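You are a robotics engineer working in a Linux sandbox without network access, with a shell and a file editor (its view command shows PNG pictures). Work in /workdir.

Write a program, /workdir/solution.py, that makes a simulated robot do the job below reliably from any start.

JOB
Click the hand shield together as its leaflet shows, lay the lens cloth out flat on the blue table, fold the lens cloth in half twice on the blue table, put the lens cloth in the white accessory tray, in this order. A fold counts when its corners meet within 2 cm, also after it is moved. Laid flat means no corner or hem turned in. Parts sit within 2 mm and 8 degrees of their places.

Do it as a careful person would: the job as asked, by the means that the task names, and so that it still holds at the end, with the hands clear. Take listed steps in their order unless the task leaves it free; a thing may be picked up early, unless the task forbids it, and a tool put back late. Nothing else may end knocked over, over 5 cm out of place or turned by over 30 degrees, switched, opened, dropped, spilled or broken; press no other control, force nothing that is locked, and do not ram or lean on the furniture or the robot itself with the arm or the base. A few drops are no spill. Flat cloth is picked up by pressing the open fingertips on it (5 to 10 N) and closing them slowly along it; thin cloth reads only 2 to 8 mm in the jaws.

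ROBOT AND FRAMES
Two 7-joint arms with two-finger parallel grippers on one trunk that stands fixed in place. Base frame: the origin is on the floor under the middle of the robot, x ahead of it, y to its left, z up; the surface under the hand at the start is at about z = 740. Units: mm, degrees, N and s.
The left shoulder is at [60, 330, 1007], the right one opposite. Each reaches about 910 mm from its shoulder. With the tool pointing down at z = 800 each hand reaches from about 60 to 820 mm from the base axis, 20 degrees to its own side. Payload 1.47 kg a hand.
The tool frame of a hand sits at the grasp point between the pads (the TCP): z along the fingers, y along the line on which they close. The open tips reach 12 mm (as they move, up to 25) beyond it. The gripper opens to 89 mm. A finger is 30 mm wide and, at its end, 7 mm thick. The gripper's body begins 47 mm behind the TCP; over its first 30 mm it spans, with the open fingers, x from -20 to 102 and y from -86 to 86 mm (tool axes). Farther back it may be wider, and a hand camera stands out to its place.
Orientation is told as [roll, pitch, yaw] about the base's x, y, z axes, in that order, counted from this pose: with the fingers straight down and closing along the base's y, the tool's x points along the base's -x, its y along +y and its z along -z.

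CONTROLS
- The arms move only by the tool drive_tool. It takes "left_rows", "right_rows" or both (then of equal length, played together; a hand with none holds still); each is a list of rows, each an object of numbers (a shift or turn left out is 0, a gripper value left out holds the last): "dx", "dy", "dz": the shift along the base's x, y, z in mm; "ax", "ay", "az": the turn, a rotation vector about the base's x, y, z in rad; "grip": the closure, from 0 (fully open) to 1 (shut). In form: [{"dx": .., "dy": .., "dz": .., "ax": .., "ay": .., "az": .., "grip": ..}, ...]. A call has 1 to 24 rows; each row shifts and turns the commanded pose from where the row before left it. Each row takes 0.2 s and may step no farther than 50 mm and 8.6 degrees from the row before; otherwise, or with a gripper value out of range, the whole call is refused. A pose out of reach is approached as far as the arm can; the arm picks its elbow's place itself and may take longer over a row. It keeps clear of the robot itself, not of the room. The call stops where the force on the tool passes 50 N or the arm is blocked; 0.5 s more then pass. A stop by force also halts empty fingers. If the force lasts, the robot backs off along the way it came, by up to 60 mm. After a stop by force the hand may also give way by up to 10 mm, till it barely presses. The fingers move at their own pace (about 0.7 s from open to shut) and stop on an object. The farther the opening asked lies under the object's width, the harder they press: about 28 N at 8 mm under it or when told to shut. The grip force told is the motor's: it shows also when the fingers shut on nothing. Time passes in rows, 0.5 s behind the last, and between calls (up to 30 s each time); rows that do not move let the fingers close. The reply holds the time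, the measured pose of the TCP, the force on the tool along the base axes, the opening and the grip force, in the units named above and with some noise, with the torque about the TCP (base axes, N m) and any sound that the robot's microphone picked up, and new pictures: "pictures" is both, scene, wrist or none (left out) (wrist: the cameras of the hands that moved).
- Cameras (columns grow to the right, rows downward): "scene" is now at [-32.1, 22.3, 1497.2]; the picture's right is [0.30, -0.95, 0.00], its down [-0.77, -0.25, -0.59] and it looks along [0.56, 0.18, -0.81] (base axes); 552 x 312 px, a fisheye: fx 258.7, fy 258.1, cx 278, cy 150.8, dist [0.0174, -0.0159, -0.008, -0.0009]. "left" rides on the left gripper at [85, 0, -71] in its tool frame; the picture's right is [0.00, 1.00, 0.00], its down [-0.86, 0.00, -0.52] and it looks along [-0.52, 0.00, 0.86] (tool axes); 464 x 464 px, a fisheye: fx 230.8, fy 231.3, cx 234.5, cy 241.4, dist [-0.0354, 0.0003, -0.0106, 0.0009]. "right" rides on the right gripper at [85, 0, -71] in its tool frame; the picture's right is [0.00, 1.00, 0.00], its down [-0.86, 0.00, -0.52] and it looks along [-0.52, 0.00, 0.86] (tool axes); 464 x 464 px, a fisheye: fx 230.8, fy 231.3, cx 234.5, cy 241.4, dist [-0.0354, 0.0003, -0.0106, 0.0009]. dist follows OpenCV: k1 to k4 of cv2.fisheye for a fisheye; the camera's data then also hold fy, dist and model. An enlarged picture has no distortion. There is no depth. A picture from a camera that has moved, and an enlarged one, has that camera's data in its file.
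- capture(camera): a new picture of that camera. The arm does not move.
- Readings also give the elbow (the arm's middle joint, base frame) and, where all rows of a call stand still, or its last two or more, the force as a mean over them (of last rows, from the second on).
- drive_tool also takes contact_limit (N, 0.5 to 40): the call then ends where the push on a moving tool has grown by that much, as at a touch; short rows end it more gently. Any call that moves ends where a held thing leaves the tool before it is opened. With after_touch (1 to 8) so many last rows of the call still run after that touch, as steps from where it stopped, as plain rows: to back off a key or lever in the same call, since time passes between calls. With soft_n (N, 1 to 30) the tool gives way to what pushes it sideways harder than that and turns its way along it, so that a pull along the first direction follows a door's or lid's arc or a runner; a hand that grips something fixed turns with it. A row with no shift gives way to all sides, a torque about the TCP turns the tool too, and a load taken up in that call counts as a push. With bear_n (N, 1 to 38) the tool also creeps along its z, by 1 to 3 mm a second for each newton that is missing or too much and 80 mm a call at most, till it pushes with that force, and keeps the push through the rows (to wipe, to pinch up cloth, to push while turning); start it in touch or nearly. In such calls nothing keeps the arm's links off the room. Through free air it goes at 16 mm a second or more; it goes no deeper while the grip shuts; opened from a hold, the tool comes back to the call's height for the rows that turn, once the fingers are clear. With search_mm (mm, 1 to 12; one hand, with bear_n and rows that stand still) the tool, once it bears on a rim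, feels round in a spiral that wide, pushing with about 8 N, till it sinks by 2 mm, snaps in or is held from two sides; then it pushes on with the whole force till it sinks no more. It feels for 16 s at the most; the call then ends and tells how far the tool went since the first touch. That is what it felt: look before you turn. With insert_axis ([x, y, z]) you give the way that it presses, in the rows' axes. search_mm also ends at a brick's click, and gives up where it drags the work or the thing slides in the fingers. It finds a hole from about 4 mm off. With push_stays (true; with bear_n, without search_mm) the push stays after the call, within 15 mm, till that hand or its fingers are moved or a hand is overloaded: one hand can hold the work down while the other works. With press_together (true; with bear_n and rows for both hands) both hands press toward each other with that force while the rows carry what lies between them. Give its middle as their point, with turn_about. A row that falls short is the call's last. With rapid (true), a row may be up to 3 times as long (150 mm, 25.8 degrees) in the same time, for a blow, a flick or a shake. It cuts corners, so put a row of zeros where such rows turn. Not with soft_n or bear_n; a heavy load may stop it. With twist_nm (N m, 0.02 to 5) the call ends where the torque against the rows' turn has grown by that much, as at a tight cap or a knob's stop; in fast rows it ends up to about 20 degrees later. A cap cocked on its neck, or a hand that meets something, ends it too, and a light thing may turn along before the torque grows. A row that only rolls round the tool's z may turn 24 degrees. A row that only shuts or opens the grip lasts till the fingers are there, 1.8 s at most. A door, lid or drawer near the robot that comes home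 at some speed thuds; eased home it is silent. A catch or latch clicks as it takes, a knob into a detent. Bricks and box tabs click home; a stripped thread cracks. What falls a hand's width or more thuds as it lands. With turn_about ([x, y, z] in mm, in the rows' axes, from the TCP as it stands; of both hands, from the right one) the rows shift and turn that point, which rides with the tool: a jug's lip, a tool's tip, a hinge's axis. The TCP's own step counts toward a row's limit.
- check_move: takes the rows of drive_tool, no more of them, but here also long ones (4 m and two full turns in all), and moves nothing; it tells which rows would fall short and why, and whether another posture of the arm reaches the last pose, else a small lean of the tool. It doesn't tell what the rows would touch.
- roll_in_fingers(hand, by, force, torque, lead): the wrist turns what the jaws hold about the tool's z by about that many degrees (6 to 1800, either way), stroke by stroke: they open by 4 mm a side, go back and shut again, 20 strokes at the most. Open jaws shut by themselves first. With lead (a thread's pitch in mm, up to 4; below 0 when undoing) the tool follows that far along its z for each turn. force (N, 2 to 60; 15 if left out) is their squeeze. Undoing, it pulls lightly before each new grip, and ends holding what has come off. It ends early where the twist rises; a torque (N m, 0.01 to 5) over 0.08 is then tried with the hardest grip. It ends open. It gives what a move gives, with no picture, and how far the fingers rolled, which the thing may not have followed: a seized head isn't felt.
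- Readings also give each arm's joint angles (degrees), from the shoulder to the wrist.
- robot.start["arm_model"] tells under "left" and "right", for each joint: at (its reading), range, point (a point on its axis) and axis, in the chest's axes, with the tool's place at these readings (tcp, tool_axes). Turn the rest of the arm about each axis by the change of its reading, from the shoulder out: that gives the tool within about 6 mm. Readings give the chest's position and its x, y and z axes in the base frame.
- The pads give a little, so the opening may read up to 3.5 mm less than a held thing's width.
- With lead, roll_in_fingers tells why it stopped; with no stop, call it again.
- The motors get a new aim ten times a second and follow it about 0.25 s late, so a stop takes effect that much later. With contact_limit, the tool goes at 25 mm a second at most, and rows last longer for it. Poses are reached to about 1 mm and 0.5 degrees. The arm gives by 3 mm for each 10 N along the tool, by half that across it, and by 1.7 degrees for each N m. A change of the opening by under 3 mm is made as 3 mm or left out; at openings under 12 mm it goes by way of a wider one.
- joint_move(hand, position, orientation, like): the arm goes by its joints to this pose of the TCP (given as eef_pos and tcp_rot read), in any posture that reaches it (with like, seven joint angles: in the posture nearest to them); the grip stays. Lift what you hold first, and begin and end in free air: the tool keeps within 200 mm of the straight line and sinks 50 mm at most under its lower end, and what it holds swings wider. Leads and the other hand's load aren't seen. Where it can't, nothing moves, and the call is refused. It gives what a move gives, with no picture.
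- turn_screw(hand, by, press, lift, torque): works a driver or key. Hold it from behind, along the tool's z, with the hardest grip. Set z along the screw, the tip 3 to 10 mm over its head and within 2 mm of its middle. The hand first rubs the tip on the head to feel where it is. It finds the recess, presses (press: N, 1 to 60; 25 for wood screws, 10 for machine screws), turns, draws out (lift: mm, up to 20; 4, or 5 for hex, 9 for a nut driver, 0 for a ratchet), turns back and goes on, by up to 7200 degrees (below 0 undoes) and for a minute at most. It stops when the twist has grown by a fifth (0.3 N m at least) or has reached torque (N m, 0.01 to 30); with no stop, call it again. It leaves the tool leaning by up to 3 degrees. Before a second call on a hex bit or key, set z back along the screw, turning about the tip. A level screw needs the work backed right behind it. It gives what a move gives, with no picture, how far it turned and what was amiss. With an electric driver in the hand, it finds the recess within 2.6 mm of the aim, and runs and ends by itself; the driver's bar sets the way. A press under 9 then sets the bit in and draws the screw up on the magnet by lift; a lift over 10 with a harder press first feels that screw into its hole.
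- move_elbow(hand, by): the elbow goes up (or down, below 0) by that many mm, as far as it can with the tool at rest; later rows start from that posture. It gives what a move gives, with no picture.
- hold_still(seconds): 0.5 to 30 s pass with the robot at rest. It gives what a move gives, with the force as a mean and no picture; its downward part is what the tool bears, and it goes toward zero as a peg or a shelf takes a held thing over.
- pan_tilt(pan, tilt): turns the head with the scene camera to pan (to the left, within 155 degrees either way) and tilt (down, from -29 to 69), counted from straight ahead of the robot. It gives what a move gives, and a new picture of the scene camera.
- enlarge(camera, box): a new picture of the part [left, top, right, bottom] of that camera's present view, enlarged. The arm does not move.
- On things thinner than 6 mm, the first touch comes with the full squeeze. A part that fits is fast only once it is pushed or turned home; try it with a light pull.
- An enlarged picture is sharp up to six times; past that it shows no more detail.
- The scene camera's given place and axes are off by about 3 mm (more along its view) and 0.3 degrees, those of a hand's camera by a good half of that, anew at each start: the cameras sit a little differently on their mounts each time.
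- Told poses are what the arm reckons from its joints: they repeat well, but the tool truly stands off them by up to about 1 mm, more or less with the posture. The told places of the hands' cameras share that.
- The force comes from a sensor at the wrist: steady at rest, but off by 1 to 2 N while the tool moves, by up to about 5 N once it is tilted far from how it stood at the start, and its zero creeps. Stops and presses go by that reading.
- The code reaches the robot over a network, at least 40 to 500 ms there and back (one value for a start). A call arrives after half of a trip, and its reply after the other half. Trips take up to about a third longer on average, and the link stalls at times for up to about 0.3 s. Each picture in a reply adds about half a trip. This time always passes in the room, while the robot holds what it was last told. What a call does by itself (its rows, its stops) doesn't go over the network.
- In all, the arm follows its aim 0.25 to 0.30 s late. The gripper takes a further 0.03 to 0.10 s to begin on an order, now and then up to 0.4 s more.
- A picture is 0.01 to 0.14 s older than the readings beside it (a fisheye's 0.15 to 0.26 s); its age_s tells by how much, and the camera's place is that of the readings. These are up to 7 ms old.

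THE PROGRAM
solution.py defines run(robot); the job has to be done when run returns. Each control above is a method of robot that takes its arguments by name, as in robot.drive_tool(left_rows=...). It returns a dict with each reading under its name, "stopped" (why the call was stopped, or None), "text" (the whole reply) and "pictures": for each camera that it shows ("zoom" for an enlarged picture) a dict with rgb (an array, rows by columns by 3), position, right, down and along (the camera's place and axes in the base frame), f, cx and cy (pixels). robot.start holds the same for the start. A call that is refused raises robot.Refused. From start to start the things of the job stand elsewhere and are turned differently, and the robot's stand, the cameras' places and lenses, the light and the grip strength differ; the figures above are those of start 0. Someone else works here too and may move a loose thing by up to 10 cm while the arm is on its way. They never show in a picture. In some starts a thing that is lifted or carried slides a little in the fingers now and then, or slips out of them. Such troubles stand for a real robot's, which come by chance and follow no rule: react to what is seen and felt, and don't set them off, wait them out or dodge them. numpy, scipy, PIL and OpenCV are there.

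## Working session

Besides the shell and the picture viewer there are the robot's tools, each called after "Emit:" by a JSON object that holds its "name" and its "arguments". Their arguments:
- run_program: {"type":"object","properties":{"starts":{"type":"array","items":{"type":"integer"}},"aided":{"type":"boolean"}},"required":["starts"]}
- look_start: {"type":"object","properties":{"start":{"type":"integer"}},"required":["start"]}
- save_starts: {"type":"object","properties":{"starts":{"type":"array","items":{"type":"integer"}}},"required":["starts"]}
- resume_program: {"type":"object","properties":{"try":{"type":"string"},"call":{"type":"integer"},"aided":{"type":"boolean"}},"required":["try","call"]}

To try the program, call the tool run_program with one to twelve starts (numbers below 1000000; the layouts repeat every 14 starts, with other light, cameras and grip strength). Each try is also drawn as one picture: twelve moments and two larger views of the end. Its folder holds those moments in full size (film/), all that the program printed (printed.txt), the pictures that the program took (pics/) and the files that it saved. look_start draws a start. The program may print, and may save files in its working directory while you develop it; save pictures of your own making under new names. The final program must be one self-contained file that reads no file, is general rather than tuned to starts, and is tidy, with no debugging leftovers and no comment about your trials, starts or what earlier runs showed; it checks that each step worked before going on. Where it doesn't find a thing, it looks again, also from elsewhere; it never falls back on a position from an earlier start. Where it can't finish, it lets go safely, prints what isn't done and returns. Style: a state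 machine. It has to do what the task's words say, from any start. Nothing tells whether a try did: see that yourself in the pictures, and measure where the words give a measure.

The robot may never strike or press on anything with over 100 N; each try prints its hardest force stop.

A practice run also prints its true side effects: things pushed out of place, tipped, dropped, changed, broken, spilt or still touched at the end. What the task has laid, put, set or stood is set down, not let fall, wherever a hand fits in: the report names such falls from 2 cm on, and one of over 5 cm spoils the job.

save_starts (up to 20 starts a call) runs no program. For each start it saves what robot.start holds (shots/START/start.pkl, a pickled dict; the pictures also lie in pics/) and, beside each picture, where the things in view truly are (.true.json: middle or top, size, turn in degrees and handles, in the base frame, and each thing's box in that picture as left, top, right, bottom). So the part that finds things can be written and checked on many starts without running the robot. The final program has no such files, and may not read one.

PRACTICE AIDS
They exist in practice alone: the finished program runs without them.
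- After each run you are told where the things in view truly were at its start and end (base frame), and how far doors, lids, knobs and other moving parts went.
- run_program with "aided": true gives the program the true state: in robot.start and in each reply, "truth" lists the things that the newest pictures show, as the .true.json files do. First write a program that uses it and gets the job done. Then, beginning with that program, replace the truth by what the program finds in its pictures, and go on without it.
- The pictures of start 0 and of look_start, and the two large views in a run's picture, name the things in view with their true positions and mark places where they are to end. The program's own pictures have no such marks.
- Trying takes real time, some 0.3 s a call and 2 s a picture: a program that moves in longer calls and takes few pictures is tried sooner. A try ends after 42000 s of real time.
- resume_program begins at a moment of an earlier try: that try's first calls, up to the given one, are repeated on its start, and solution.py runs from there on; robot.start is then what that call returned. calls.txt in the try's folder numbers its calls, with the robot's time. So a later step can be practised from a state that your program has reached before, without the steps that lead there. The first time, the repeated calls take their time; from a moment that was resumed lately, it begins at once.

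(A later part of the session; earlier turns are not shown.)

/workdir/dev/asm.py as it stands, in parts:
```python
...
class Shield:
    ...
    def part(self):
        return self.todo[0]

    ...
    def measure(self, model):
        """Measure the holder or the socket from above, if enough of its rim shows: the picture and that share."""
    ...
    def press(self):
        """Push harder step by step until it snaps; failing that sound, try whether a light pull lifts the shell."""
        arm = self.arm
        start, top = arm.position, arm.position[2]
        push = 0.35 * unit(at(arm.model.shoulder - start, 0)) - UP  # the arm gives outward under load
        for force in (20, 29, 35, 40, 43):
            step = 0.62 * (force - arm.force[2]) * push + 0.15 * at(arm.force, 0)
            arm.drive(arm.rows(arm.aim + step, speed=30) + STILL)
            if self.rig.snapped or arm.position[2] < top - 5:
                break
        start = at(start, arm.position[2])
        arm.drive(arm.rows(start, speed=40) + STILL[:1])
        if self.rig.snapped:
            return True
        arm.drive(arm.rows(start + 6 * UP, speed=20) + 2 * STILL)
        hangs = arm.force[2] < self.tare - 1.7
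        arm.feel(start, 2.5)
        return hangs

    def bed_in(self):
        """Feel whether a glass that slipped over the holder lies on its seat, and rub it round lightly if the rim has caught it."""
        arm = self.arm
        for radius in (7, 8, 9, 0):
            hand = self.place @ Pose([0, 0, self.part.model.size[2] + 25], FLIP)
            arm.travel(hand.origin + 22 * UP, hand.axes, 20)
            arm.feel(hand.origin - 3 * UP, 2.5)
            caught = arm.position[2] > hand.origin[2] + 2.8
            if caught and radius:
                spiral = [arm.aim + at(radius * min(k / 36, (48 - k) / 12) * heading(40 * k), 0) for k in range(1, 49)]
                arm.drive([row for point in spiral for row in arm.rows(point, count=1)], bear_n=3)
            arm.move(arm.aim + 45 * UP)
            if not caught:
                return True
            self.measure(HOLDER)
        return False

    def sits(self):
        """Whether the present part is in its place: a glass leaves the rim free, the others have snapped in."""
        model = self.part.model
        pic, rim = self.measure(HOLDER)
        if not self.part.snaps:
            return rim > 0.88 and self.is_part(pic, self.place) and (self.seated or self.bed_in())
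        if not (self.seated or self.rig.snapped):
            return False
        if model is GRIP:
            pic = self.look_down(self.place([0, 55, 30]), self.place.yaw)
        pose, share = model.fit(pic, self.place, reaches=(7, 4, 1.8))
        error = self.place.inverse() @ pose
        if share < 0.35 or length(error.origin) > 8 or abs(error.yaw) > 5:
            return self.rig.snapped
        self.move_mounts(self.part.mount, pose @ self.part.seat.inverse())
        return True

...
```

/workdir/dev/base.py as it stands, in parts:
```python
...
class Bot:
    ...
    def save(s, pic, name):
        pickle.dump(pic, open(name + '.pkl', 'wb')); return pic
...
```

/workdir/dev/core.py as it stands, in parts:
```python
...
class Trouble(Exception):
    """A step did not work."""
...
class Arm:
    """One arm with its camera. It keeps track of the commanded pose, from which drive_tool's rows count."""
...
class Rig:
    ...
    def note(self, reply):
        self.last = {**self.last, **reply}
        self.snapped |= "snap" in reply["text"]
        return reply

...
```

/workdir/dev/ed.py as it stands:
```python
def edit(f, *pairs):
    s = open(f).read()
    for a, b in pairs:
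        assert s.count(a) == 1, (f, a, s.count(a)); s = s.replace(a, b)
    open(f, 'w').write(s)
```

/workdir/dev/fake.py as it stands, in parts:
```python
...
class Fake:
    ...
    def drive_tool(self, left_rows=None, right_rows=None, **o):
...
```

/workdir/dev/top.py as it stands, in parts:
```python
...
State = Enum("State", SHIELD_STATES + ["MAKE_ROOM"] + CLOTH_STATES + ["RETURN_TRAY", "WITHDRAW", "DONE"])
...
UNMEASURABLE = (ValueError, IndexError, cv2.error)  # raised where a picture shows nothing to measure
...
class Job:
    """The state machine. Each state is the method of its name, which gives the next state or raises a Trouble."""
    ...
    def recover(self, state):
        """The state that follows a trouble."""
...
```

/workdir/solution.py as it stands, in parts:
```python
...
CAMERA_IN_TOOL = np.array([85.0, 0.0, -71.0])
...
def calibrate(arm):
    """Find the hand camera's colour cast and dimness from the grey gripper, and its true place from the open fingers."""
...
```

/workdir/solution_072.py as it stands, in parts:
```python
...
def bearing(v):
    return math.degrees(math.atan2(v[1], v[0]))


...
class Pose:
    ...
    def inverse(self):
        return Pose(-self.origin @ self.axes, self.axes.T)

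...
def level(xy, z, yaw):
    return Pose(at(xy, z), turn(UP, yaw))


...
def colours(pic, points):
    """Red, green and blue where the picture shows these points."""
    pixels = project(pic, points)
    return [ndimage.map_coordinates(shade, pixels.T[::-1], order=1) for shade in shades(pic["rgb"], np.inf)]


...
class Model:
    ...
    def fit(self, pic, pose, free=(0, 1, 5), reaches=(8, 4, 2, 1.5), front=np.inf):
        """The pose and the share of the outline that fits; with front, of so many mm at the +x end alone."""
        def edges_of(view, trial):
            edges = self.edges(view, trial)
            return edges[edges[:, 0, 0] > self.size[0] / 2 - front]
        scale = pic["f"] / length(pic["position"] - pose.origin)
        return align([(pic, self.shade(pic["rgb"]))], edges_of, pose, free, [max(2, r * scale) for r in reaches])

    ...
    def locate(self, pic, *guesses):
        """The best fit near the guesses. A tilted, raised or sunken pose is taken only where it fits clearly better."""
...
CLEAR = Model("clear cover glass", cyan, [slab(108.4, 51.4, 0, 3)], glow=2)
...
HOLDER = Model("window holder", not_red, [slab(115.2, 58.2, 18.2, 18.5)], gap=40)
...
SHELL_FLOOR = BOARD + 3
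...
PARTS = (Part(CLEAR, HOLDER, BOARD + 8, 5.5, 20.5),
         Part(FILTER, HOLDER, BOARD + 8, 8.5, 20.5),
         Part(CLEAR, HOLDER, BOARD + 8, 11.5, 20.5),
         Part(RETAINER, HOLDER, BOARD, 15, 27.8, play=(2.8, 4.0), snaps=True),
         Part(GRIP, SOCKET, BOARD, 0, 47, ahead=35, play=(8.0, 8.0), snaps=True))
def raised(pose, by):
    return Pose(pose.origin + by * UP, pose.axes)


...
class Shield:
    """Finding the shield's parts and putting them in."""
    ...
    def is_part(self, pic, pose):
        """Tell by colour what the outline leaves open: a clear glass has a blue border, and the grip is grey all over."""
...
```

View /tmp/m207.png

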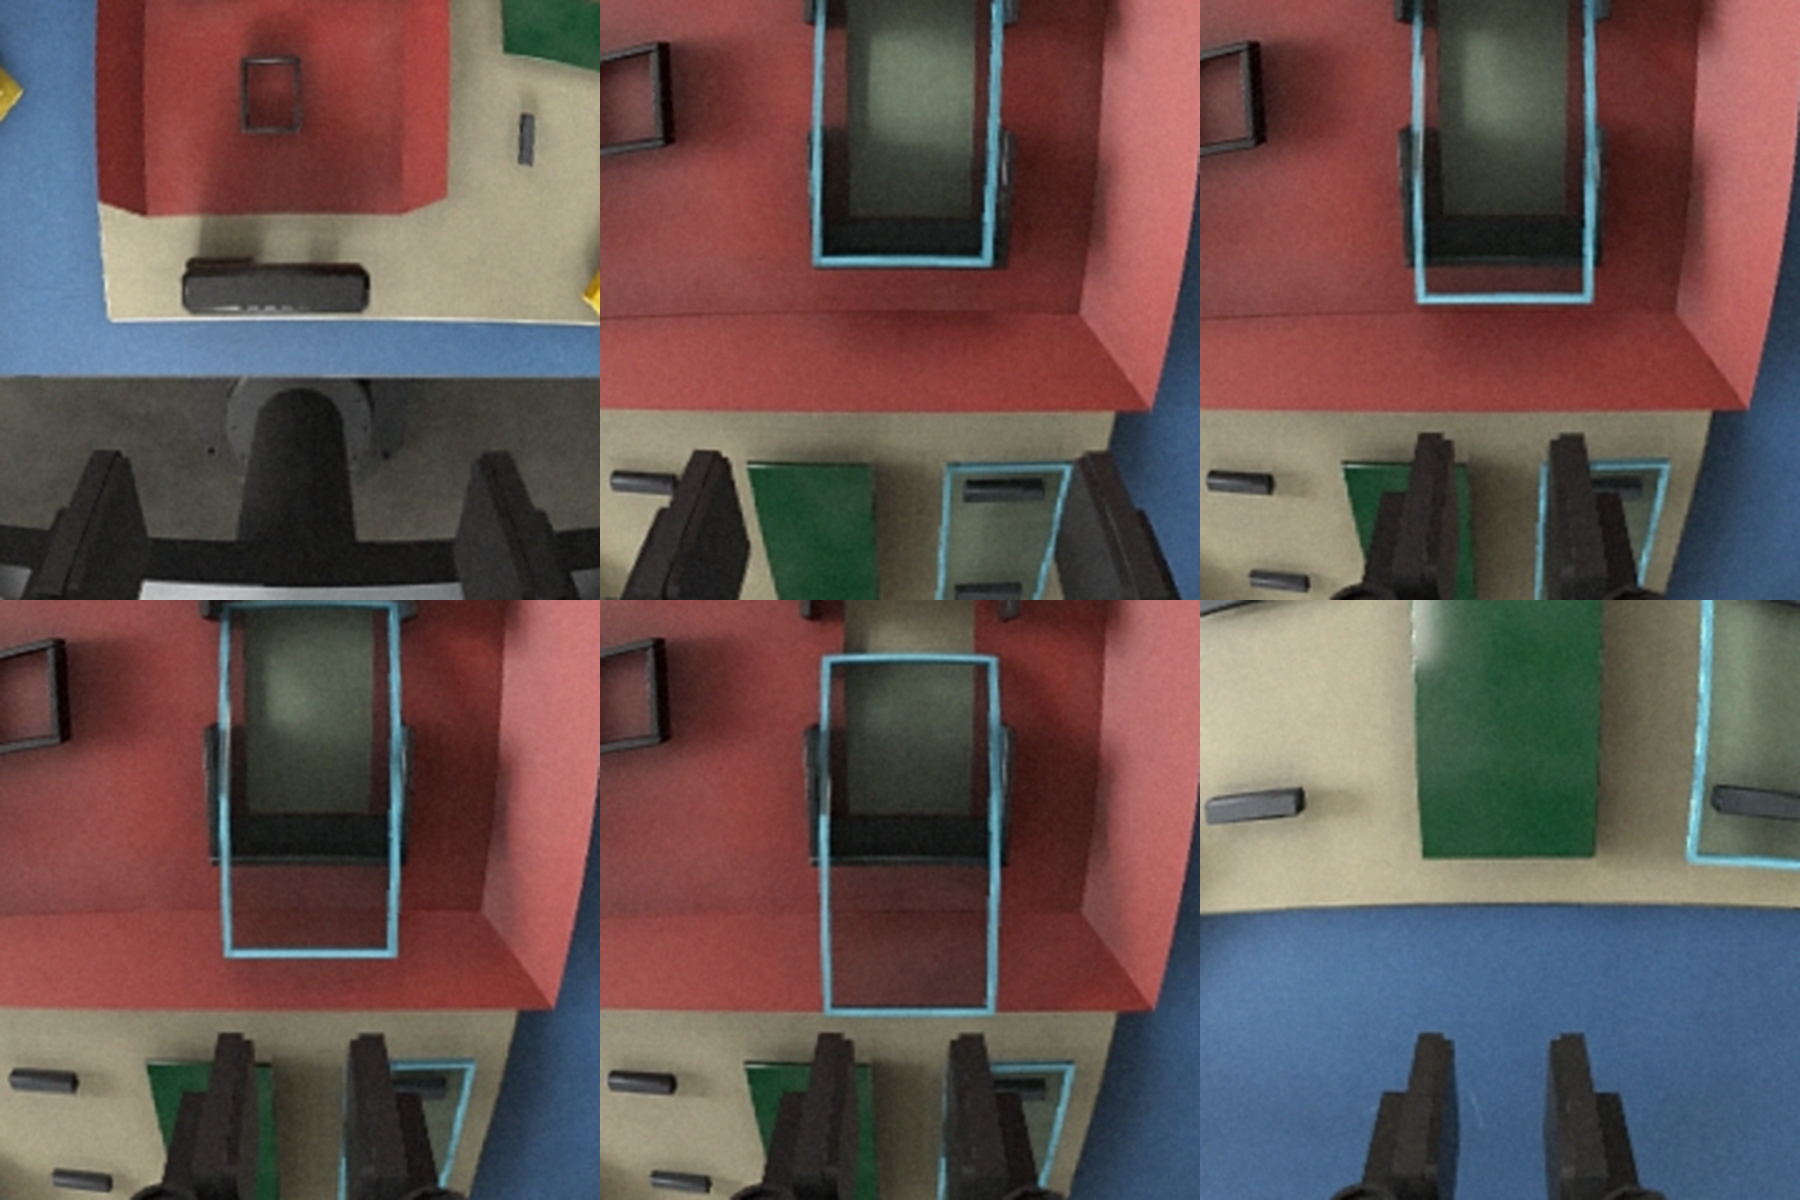

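View /tmp/z207.png

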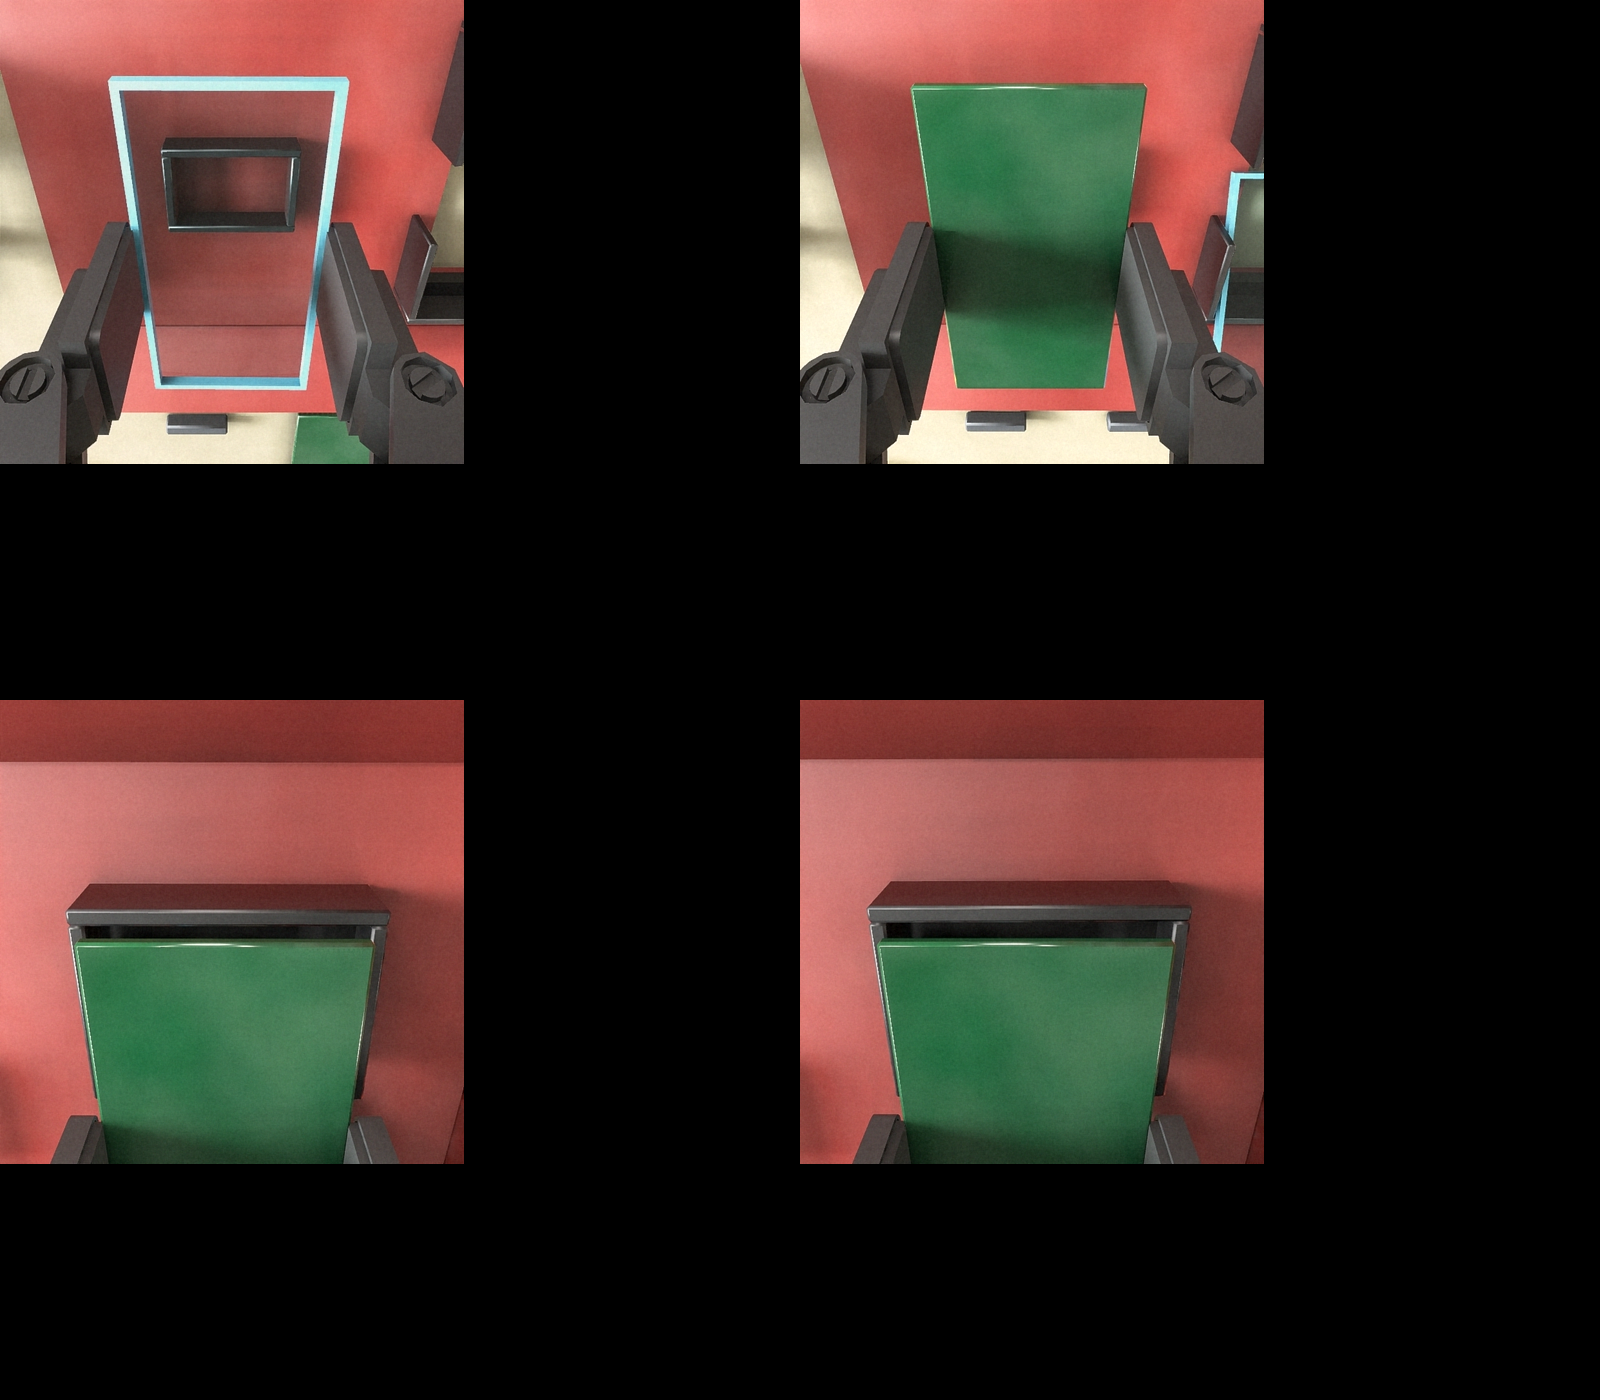

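```bash
cd /workdir; cat dev/mk.sh; ls dev | head -80; grep -n "def fit" -A45 dev/vis.py | head -90; grep -n "def locate" -A25 dev/vis.py; cat runs/072_start207/pics/046_right.json | head -c 900; grep -n "def look" -A22 dev/core.py; grep -n "def capture" -A14 dev/core.py
```

```text
#!/bin/bash
# mk.sh [dev files...] : whole program, then the dev hooks and drivers
cd /workdir/dev; cat core.py vis.py asm.py cloth0.py tray.py cloth.py top.py "$@" > ../solution.py; python3 -m py_compile ../solution.py; date
a1.py
asm.py
asm_029.py
asm_069.py
asm_only_032.py
base.py
c2.sh
cal.py
chk.py
cl.py
cl.sh
cl2.py
cl3.py
clear.py
cloth.py
cloth0.py
cloth0_037.py
cloth0_038.py
cloth0_044.py
cloth0_058.py
cloth0_064.py
cloth0_066.py
cloth0_069.py
cloth_038.py
cloth_044.py
cloth_058.py
cloth_064.py
cloth_066.py
cloth_069.py
core.py
core_029.py
core_037.py
core_069.py
core_old.py
dbg.py
e1.py
e10.py
e11.py
e12.py
e13.py
e14.py
e15.py
e16.py
e17.py
e18.py
e2.py
e20.py
e21.py
e22.py
e23.py
e24.py
e25.py
e26.py
e27.py
e28.py
e29.py
e3.py
e30.py
e31.py
e32.py
e33.py
e34.py
e35.py
e36.py
e37.py
e4.py
e5.py
e6.py
e7.py
e8.py
e9.py
ed.py
edges.py
f2.py
fake.py
flow.py
flow2.py
flow3.py
fold.py
fold_037.py
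145:    def fit(self, pic, pose, free=(0, 1, 5), reaches=(8, 4, 2, 1.5), front=np.inf):
146-        """The pose and the share of the outline that fits; with front, of so many mm at the +x end alone."""
147-        def edges_of(view, trial):
148-            edges = self.edges(view, trial)
149-            return edges[edges[:, 0, 0] > self.size[0] / 2 - front]
150-        scale = pic["f"] / length(pic["position"] - pose.origin)
151-        return align([(pic, self.shade(pic["rgb"]))], edges_of, pose, free, [max(2, r * scale) for r in reaches])
152-
153-    def stances(self, guess):
154-        """The ways in which it may rest at a guessed place, each with the freedoms that this leaves."""
155-        yield guess, (0, 1, 5)
156-
157-    def locate(self, pic, *guesses):
158-        """The best fit near the guesses. A tilted, raised or sunken pose is taken only where it fits clearly better."""
159-        fits = []
160-        resting = [(*self.fit(pic, stance, free, (11, 7, 3, 1.5)), free) for guess in guesses for stance, free in self.stances(guess)]
161-        for pose, share, free in sorted(resting, key=lambda fit: -fit[1])[:2]:
162-            best = share
163-            for nearer in (0, 16, -14):
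164-                if best > 0.85:
165-                    break
166-                start = Pose(pose.origin + nearer * unit(pic["position"] - pose.origin), pose.axes)
167-                loose, loose_share = self.fit(pic, self.fit(pic, start, free, (9, 4))[0], range(6), (4, 3, 2, 1.5))
168-                if loose_share > best + 0.08:
169-                    best, found = loose_share, Pose(loose.origin - self.glow * unit(pic["position"] - loose.origin), loose.axes)
170-            if best > share and ((pose.inverse() @ found).tilt > 5 or abs(found.origin[2] - pose.origin[2]) > (3 if best > 0.9 else 6)):
171-                pose = found
172-            fits.append((best - 0.08 * (best > share), pose, best))
173-        return max(fits, key=lambda fit: fit[0])[1:]
174-
175-    def guesses(self, plan, allowed, count=3):
176-        """The level poses at which the plan shows this thing's oblong best."""
177-        image = self.shade(plan.rgb)
178-        middle = (np.array(image.shape[::-1]) - 1) / 2
179-        best, best_yaw = np.zeros(image.shape), np.zeros(image.shape)
180-        for yaw in range(0, 180, 6):
181-            spin = cv2.getRotationMatrix2D(tuple(middle), -yaw, 1)
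182-            turned = cv2.warpAffine(image, spin, image.shape[::-1], borderMode=cv2.BORDER_REPLICATE)
183-            sides = []
184-            for axis in (0, 1):
185-                half, span = round(self.size[axis] / 2 / plan.step), round(0.9 * self.size[1 - axis] / plan.step)
186-                slope = np.clip(ndimage.gaussian_filter1d(turned, 0.8, axis, order=1), -15, 15)
187-                sides += [np.roll(ndimage.uniform_filter1d(ndimage.maximum_filter1d(s * slope, 4, axis), span, 1 - axis), s * half, axis)
188-                          for s in (-1, 1)]
189-            score = cv2.warpAffine(np.mean(sides, 0) + np.min(sides, 0), spin, image.shape[::-1], flags=cv2.WARP_INVERSE_MAP)
190-            best_yaw[score > best] = yaw
157:    def locate(self, pic, *guesses):
158-        """The best fit near the guesses. A tilted, raised or sunken pose is taken only where it fits clearly better."""
159-        fits = []
160-        resting = [(*self.fit(pic, stance, free, (11, 7, 3, 1.5)), free) for guess in guesses for stance, free in self.stances(guess)]
161-        for pose, share, free in sorted(resting, key=lambda fit: -fit[1])[:2]:
162-            best = share
163-            for nearer in (0, 16, -14):
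164-                if best > 0.85:
165-                    break
166-                start = Pose(pose.origin + nearer * unit(pic["position"] - pose.origin), pose.axes)
167-                loose, loose_share = self.fit(pic, self.fit(pic, start, free, (9, 4))[0], range(6), (4, 3, 2, 1.5))
168-                if loose_share > best + 0.08:
169-                    best, found = loose_share, Pose(loose.origin - self.glow * unit(pic["position"] - loose.origin), loose.axes)
170-            if best > share and ((pose.inverse() @ found).tilt > 5 or abs(found.origin[2] - pose.origin[2]) > (3 if best > 0.9 else 6)):
171-                pose = found
172-            fits.append((best - 0.08 * (best > share), pose, best))
173-        return max(fits, key=lambda fit: fit[0])[1:]
174-
175-    def guesses(self, plan, allowed, count=3):
176-        """The level poses at which the plan shows this thing's oblong best."""
177-        image = self.shade(plan.rgb)
178-        middle = (np.array(image.shape[::-1]) - 1) / 2
179-        best, best_yaw = np.zeros(image.shape), np.zeros(image.shape)
180-        for yaw in range(0, 180, 6):
181-            spin = cv2.getRotationMatrix2D(tuple(middle), -yaw, 1)
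182-            turned = cv2.warpAffine(image, spin, image.shape[::-1], borderMode=cv2.BORDER_REPLICATE)
{"position": [649.7, 9.0, 930.8], "right": [1.0, -0.006, 0.0004], "down": [-0.0053, -0.8557, 0.5173], "along": [-0.0028, -0.5173, -0.8558], "f": 230.8, "cx": 234.5, "cy": 241.4, "fy": 231.3, "dist": [-0.0354, 0.0003, -0.0106, 0.0009], "model": "fisheye", "age_s": 0.239}366:    def look(self, points=None):
367-        """A picture of the hand's camera, enlarged round the points if there are any."""
368-        if points is None:
369-            pic = self.rig.capture(self.name)
370-        else:
371-            pic = self.rig.enlarge(self.name, box_round(mounted(self.lens, self.pose), points))
372-        balanced = np.minimum(pic["rgb"] * self.gains, 255 * self.gains.min())
373-        return dict(pic, position=self.pose(self.eye), rgb=balanced.astype(np.float32))
374-
375-
376-class Rig:
377-    """The robot with its two arms and its latest readings."""
378-
379-    def __init__(self, robot):
380-        self.robot, self.last, self.snapped = robot, robot.start, False
381-        self.arms = self.left, self.right = Arm(self, "left"), Arm(self, "right")
382-
383-    def note(self, reply):
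384-        self.last = {**self.last, **reply}
385-        self.snapped |= "snap" in reply["text"]
386-        return reply
387-
388-    def call(self, arms, control, **arguments):
413:    def capture(self, camera):
414-        return self.robot.capture(camera=camera)["pictures"][camera]
415-
416-    def enlarge(self, camera, box):
417-        return self.robot.enlarge(camera=camera, box=box)["pictures"]["zoom"]
418-
419-
```

```bash
cd /workdir; cat > /tmp/off207.py <<'E'
import sys, json, glob, numpy as np
sys.path.insert(0,'/workdir')
from PIL import Image
import solution_072 as S
from solution_072 import *
def load(f):
    d=json.load(open(f+'.json')); d={k:(np.array(v) if isinstance(v,list) else v) for k,v in d.items()}
    d['rgb']=np.array(Image.open(f+'.png').convert('RGB')).astype(np.float32); return d
sh=Shield.__new__(Shield); sh.todo=list(PARTS)
for n in ['037','046','056','066']:
    pic=load(f'runs/072_start207/pics/{n}_right')
    yaw=bearing(-pic['down'][:2]*1.0) 
    guess=level(pic['position'][:2],SHELL_FLOOR,yaw)
    pose,rim=HOLDER.fit(pic,guess,(0,1,2,5))
    place=pose@PARTS[0].seat
    edges=CLEAR.edges(pic,place); r,g,b=colours(pic,place(edges[:,0]-1.5*edges[:,2]))
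    v=(b-np.maximum(r,.8*g))/(b+20)
    p,share=CLEAR.locate(pic,place,raised(place,PARTS[0].rim))
    e=place.inverse()@p
    print(n,'yaw',round(yaw),'holder',pose.origin.round(1),'rim',round(rim,2),'is_part',sh.is_part(pic,place),np.percentile(v,[10,20,35,50]).round(2),'glass',e.origin.round(1),round(e.tilt,1),round(share,2))
E
python3 /tmp/off207.py; grep -l "bear_n" runs/0[5-7]*_start*/calls.txt 2>/dev/null | head; grep -c "" /dev/null; grep -h "LINE_UP: stopped\|SEAT_PART: stopped" runs/07*_start*/printed.txt | wc -l; grep -l "LINE_UP: stopped\|SEAT_PART: stopped" runs/0[4-7]*_start*/printed.txt
```

```text
037 yaw 90 holder [647.9   8.2 752. ] rim 1.0 is_part True [-0.25 -0.01  0.05  0.18] glass [-0.8  0.9  8.7] 9.8 0.98
046 yaw 90 holder [648.3   8.4 751.9] rim 0.96 is_part False [-0.05 -0.03  0.01  0.17] glass [-1.8  1.  13.2] 0.0 0.81
056 yaw 90 holder [648.1   8.3 752.2] rim 0.97 is_part False [-0.52 -0.06 -0.02  0.04] glass [-2.   1.3 13.2] 0.0 0.73
066 yaw 90 holder [648.4   8.2 752.2] rim 0.97 is_part False [-0.71 -0.59 -0.06 -0.01] glass [-2.1  1.7 13.2] 0.0 0.68
0
8
runs/041_start137/printed.txt
runs/041_start139/printed.txt
runs/041_start140/printed.txt
runs/041_start142/printed.txt
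runs/041_start143/printed.txt
runs/041_start145/printed.txt
runs/041_start146/printed.txt
runs/059_start160/printed.txt
runs/059_start165/printed.txt
runs/059_start166/printed.txt
runs/059_start169/printed.txt
runs/066_start173/printed.txt
runs/069_start186/printed.txt
runs/069_start189/printed.txt
runs/069_start191/printed.txt
runs/069_start192/printed.txt
runs/069_start194/printed.txt
runs/072_start196/printed.txt
runs/072_start198/printed.txt
runs/072_start199/printed.txt
runs/072_start203/printed.txt
runs/072_start207/printed.txt
```

```bash
cd /workdir/dev; cp asm.py asm_072.py; python3 - <<'E'
from ed import edit
edit('asm.py',
('''    def bed_in(self):
''','''    def lies_inside(self):
        """Whether the present glass shows over its seat and leaves the rim free."""
        pic, rim = self.measure(HOLDER)
        return rim > 0.88 and self.is_part(pic, self.place)

    def bed_in(self):
'''),
('''                return True
            self.measure(HOLDER)
        return False
''','''                return True
            if not self.lies_inside():
                raise Trouble(f"the {self.part.model.name} has slid out over the rim")
        return False
'''),
('''        """Whether the present part is in its place: a glass leaves the rim free, the others have snapped in."""
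        model = self.part.model
        pic, rim = self.measure(HOLDER)
        if not self.part.snaps:
            return rim > 0.88 and self.is_part(pic, self.place) and (self.seated or self.bed_in())
''','''        """Whether the present part is in its place: a glass lies on its seat, the others have snapped in."""
        model = self.part.model
        if not self.part.snaps:
            return self.lies_inside() and (self.seated or self.bed_in())
        pic, _ = self.measure(HOLDER)
'''))
E
diff asm_072.py asm.py
cat > stop2.py <<'E'


def run(robot):
    job = Job(robot)
    state = State.PREPARE
    t0 = robot.start["t"]
    while state is not State.DONE:
        print(round(job.rig.last["t"], 1), state.name, len(job.shield.todo) if job.shield else None)
        if job.rig.last["t"] > 235 or (job.shield and len(job.shield.todo) <= 3):
            break
        try:
            state = getattr(job, state.name.lower())()
        except (Trouble, robot.Refused, *UNMEASURABLE) as trouble:
            print(f"{state.name}: {trouble}")
            job.troubles[state] += 1
            state = job.recover(state)
E
./mk.sh stop2.py
```

```text
363a364,368
>     def lies_inside(self):
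>         """Whether the present glass shows over its seat and leaves the rim free."""
>         pic, rim = self.measure(HOLDER)
>         return rim > 0.88 and self.is_part(pic, self.place)
> 
378c383,384
<             self.measure(HOLDER)
---
>             if not self.lies_inside():
>                 raise Trouble(f"the {self.part.model.name} has slid out over the rim")
382c388
<         """Whether the present part is in its place: a glass leaves the rim free, the others have snapped in."""
---
>         """Whether the present part is in its place: a glass lies on its seat, the others have snapped in."""
384d389
<         pic, rim = self.measure(HOLDER)
386c391,392
<             return rim > 0.88 and self.is_part(pic, self.place) and (self.seated or self.bed_in())
---
>             return self.lies_inside() and (self.seated or self.bed_in())
>         pic, _ = self.measure(HOLDER)
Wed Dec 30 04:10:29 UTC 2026
```

Emit:
{"name": "resume_program", "arguments": {"try": "072_start207", "call": 27}}

```text
start 207: the program ran to its end; ended at 236 s after 106 calls; force stops 0; side effects: none; picture: runs/073_start207/film.png
truly, at the start (base frame, mm): clear cover glass middle [690.0, -188.0, 759.0], turned -90.0 degrees; dark green filter glass middle [610.0, -188.0, 759.0], turned -90.0 degrees; clear cover glass middle [530.0, -188.0, 759.0], turned -90.0 degrees; yellow glass retainer middle [419.0, -261.0, 755.0], turned -126.0 degrees; black shield grip middle [434.0, 5.0, 771.0], turned 0.0 degrees; lens cloth middle [609.0, 289.0, 760.0], its own corners [[601.0, 386.0, 741.0], [653.0, 289.0, 742.0], [552.0, 202.0, 742.0], [566.0, 228.0, 778.0]], 18% lying open; blue table top [720.0, 290.0, 740.0], turned -90.0 degrees; white accessory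 tray top [596.0, 521.0, 744.0], turned -103.0 degrees; short kitting board middle [570.0, -70.0, 749.0], turned -90.0 degrees; hand shield middle [604.0, 8.0, 766.0], turned -90.0 degrees
truly, at the end (base frame, mm): clear cover glass middle [690.0, -188.0, 759.0], turned -90.0 degrees; dark green filter glass middle [611.0, -189.0, 759.0], turned -89.0 degrees; clear cover glass middle [650.0, 8.0, 760.0], turned -90.0 degrees; yellow glass retainer middle [418.0, -261.0, 755.0], turned -126.0 degrees; black shield grip middle [434.0, 5.0, 771.0], turned 0.0 degrees; lens cloth middle [609.0, 289.0, 760.0], its own corners [[601.0, 386.0, 741.0], [653.0, 289.0, 742.0], [552.0, 202.0, 742.0], [566.0, 228.0, 778.0]], 18% lying open; blue table top [720.0, 290.0, 740.0], turned -90.0 degrees; white accessory tray top [596.0, 521.0, 744.0], turned -103.0 degrees; hand shield middle [604.0, 8.0, 766.0], turned -90.0 degrees; short kitting board middle [570.0, -70.0, 749.0], turned -90.0 degrees; white accessory tray middle [596.0, 521.0, 755.0], turned -103.0 degrees; shield leaflet middle [882.0, 244.0, 873.0], turned -96.0 degrees
45.0 PREPARE None
56.6 SURVEY_BOARD 5
89.0 FIND_PART 4
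93.2 PICK_PART 4
PICK_PART: the dark green filter glass is not in the fingers
100.5 CLEAR_HANDS 4
104.3 SURVEY_BOARD 4
111.7 FIND_PART 4
115.5 PICK_PART 4
PICK_PART: the dark green filter glass is not in the fingers
125.0 CLEAR_HANDS 4
128.2 SURVEY_BOARD 4
135.8 FIND_PART 4
140.1 PICK_PART 4
PICK_PART: the dark green filter glass is not in the fingers
149.2 CLEAR_HANDS 4
152.4 SURVEY_BOARD 4
159.9 FIND_PART 4
163.4 PICK_PART 4
PICK_PART: the dark green filter glass is not in the fingers
173.6 CLEAR_HANDS 4
176.7 SURVEY_BOARD 4
184.1 FIND_PART 4
187.9 PICK_PART 4
PICK_PART: the dark green filter glass is not in the fingers
198.5 CLEAR_HANDS 4
201.7 SURVEY_BOARD 4
209.4 FIND_PART 4
213.4 PICK_PART 4
PICK_PART: the dark green filter glass is not in the fingers
224.2 CLEAR_HANDS 4
227.4 SURVEY_BOARD 4
235.1 FIND_PART 4
```

```bash
cd /workdir; sed -n 25,75p runs/073_start207/calls.txt | cut -c1-160; ls runs/073_start207/pics | grep png | head -60; grep -n "^def calibrate" -A45 dev/*.py | grep "^dev/\(core\|vis\).py" | cut -d- -f3- | head -70; grep -n "def holds" -A6 dev/core.py
```

```text
25 40.1 s drive_tool
26 41.6 s drive_tool
27 45.0 s drive_tool
28 45.2 s capture
29 45.7 s enlarge
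30 46.1 s enlarge
31 46.6 s capture
32 47.1 s enlarge
33 47.5 s enlarge
34 48.2 s capture
35 49.7 s drive_tool
36 53.1 s drive_tool
37 54.6 s pan_tilt
38 55.1 s capture
39 56.6 s drive_tool
40 59.6 s drive_tool
41 59.9 s capture
42 63.6 s drive_tool
43 63.9 s capture
44 65.8 s drive_tool
45 67.5 s drive_tool
46 73.0 s drive_tool
47 78.7 s drive_tool
48 80.4 s drive_tool
49 82.9 s drive_tool
50 83.1 s capture
51 85.1 s drive_tool
52 87.2 s drive_tool
53 89.0 s drive_tool
54 93.2 s drive_tool
55 93.5 s capture
56 95.3 s drive_tool
57 97.9 s drive_tool
58 99.1 s drive_tool
59 100.5 s drive_tool
60 102.9 s drive_tool
61 104.3 s drive_tool
62 107.8 s drive_tool
63 108.0 s capture
64 111.7 s drive_tool
65 112.0 s capture
66 115.5 s drive_tool
67 115.8 s capture
68 118.4 s drive_tool
69 121.0 s drive_tool
70 122.2 s drive_tool
71 123.6 s drive_tool
72 125.0 s drive_tool
73 126.8 s drive_tool
74 128.2 s drive_tool
75 131.7 s drive_tool
035_left.png
036_zoom.png
037_zoom.png
038_right.png
040_zoom.png
041_zoom.png
042_scene.png
045_scene.png
046_scene.png
049_right.png
052_right.png
061_right.png
068_right.png
078_right.png
080_right.png
083_right.png
094_right.png
096_right.png
099_right.png
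110_right.png
112_right.png
114_right.png
126_right.png
128_right.png
131_right.png
142_right.png
145_right.png
147_right.png
158_right.png
161_right.png
dev/vis.py:215:def calibrate(arm):
    """Find the hand camera's colour cast and dimness from the grey gripper, and its true place from the open fingers."""
    half = arm.opening / 2
    edges = np.concatenate([e for s in (-1, 1) for e in (
        edge([15, s * (half + 7.29), -2], [15, s * (half + 7.29), 9], [0, s, 0], 0.6),
        edge([14, s * (half + 3.5), 12.55], [14, s * (half + 6), 12.55], UP, 0.2),
        edge([-11, s * half, 11.98], [11, s * half, 11.98], UP, 1),
        edge([-15.06, s * half, -12], [-15.06, s * half, 7], [-1, 0, 0], 1))])
    arm.lens, views = arm.rig.capture(arm.name), []
    body = arm.lens["rgb"][395:440, 150:320].reshape(-1, 3)
    grey = body[body.max(1) <= max(249, np.percentile(body.max(1), 5))].mean(0) + 1
    arm.gains = np.minimum(max(grey.max(), 195) / grey, 6)
    for box in ([95, 270, 175, 350], [294, 270, 374, 350]):
        pic = mounted(arm.rig.enlarge(arm.name, box), Pose(np.zeros(3)))
        views.append((pic, -60 * np.log(shades(pic["rgb"] * arm.gains, np.inf).max(0) + 20)))
    guesses = [(np.zeros(3), 40)] + [(corner, 14) for corner in block((-1, 2), (-1.2, 1.2), (-3.5, 0.5))]
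    fingers, share = max((align(views, lambda pic, pose: edges, Pose(guess), (0, 1, 2), (reach, 8, 4, 2), 1.5) for guess, reach in guesses),
                         key=lambda fit: fit[1])
    if share > 0.28 and length(fingers.origin) < 9:
        arm.eye = CAMERA_IN_TOOL - fingers.origin + [0.35, 0.1, -2.2]


CLEAR = Model("clear cover glass", cyan, [slab(108.4, 51.4, 0, 3)], glow=2)
FILTER = Model("dark green filter glass", green, [slab(108, 51, 2.5, 3)])
RETAINER = Model("yellow retainer", amber, [slab(108.3, 51.3, 0, 12)])
GRIP = GripModel("black grip", black, [block((-55, 55), (-14, 14), (20, 42), 4.5), block((15, 55), (-14.2, 14.2), (0, 20)),
                                       block((-32, -20), (-6, 6), (0, 20))])
HOLDER = Model("window holder", not_red, [slab(115.2, 58.2, 18.2, 18.5)], gap=40)
SHELL = Model("red shell", lambda rgb: -not_red(rgb), [slab(259, 204, 28.5, 29)])
SOCKET = Model("grip socket", dull, [slab(47.2, 35.2, 0, 9.5)])


297:    def holds(self, width):
298-        return abs(self.opening - width) < 4.5 and self.reading("grasp_force") > 6
299-
300-    @property
301-    def loaded(self):
302-        return self.opening > 15 and self.reading("grasp_force") > 6
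303-
```

View /workdir/runs/073_start207/film.png

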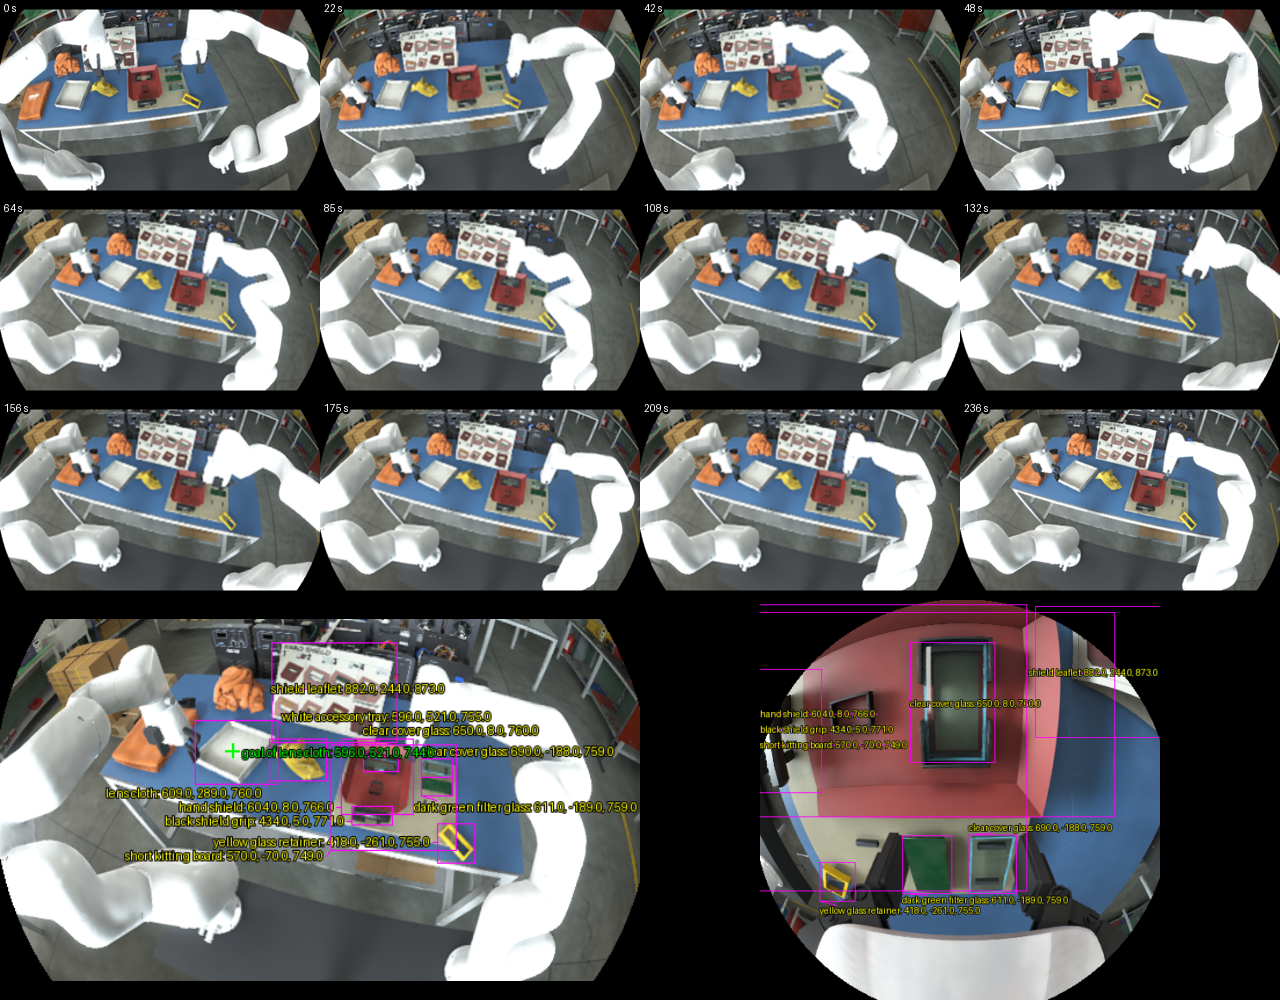

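```bash
cd /workdir; cp solution_072.py solution.py; cat > /tmp/cal207.py <<'E'
import sys, json, numpy as np
sys.path.insert(0,'/workdir')
from PIL import Image
from solution_072 import *
import solution_072 as S
def load(f):
    d=json.load(open(f+'.json')); d={k:(np.array(v) if isinstance(v,list) else v) for k,v in d.items()}
    d['rgb']=np.array(Image.open(f+'.png').convert('RGB')); return d
class R:
    def __init__(s,fs): s.fs=list(fs)
    def capture(s,n): return load(s.fs.pop(0))
    def enlarge(s,n,b): return load(s.fs.pop(0))
class A: pass
for run,ns,op in (('072',('004_right','005_zoom','006_zoom'),88.9),('073',('038_right','040_zoom','041_zoom'),70)):
    a=A(); a.name='right'; a.opening=op; a.eye=CAMERA_IN_TOOL.copy(); a.rig=R(f'runs/{run}_start207/pics/{n}' for n in ns)
    calibrate(a); print(run,op,a.eye.round(2),a.gains.round(2))
ims=[Image.open(f'runs/{r}_start207/pics/{n}.png').convert('RGB') for r,n in (('072','005_zoom'),('072','006_zoom'),('073','040_zoom'),('073','041_zoom'))]
W=Image.new('RGB',(464*4,464))
for i,m in enumerate(ims): W.paste(m.resize((464,464)),(464*i,0))
W.save('/tmp/c207.png')
E
python3 /tmp/cal207.py
```

```text
072 88.9 [ 85.2    1.1  -72.12] [1.   1.01 1.02]
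073 70 [ 85.05   1.11 -78.1 ] [1.01 1.04 1.08]
```

View /tmp/c207.png

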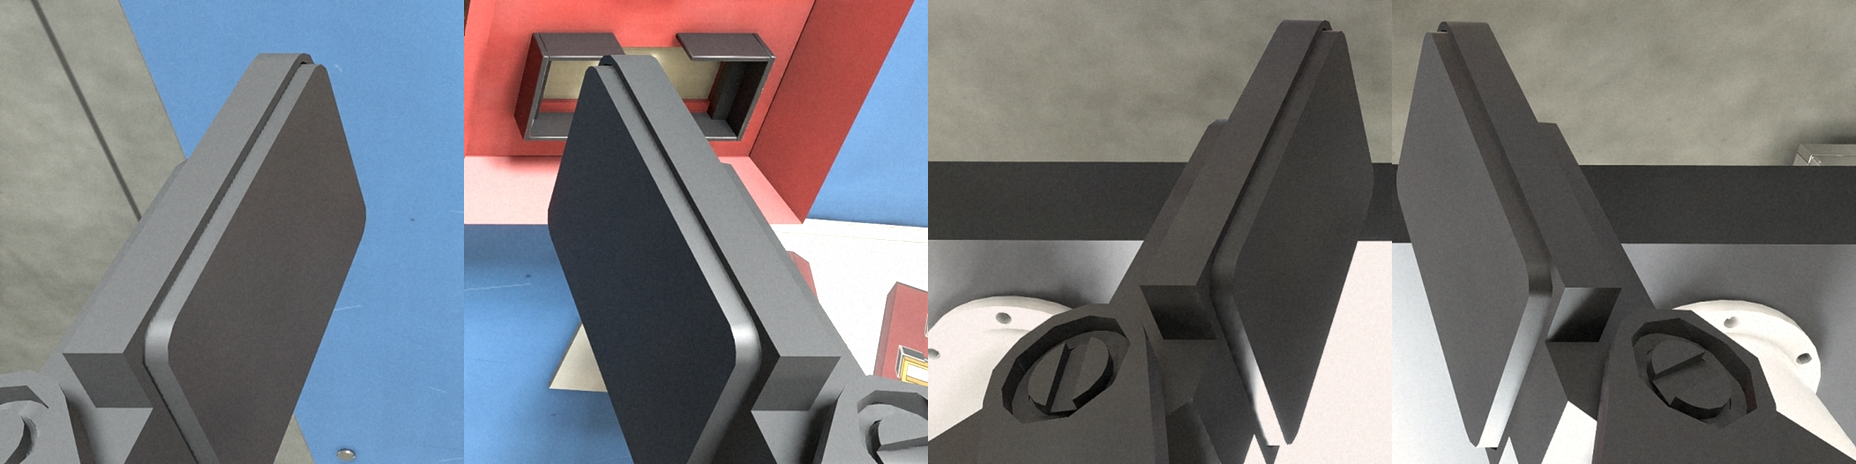

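```bash
cd /workdir/dev; cat > stop2.py <<'E'


def run(robot):
    job = Job(robot)
    state = State.PREPARE
    for arm in job.rig.arms:
        if arm.opening < 85:
            robot.drive_tool(**{arm.name + "_rows": [{"grip": 0.0}]})
    job.rig.note(robot.hold_still(seconds=0.5))
    job.rig.arms = job.rig.left, job.rig.right = Arm(job.rig, "left"), Arm(job.rig, "right")
    while state is not State.DONE:
        print(round(job.rig.last["t"], 1), state.name, len(job.shield.todo) if job.shield else None, job.rig.right.eye.round(1))
        if job.rig.last["t"] > 230 or (job.shield and len(job.shield.todo) <= 3):
            break
        try:
            state = getattr(job, state.name.lower())()
        except (Trouble, robot.Refused, *UNMEASURABLE) as trouble:
            print(f"{state.name}: {trouble}")
            job.troubles[state] += 1
            state = job.recover(state)
E
grep -n "^class Arm" -A22 core.py; ./mk.sh stop2.py
```

```text
256:class Arm:
257-    """One arm with its camera. It keeps track of the commanded pose, from which drive_tool's rows count."""
258-
259-    def __init__(self, rig, name):
260-        start = rig.robot.start
261-        self.rig, self.name, self.side = rig, name, 1 if name == "left" else -1
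262-        self.model = Kinematics(start["arm_model"][name], np.array(start["chest position"]), start["chest axes"])
263-        self.lens, self.eye, self.gains = None, CAMERA_IN_TOOL, np.ones(3)
264-        self.sync()
265-
266-    def reading(self, key):
267-        return self.rig.last[f"{self.name}_{key}"]
268-
269-    @property
270-    def position(self):
271-        return np.array(self.reading("eef_pos"), float)
272-
273-    @property
274-    def axes(self):
275-        return Rotation.from_euler("xyz", self.reading("tcp_rot"), degrees=True).as_matrix() @ DOWN
276-
277-    @property
278-    def pose(self):
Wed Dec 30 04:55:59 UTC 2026
```

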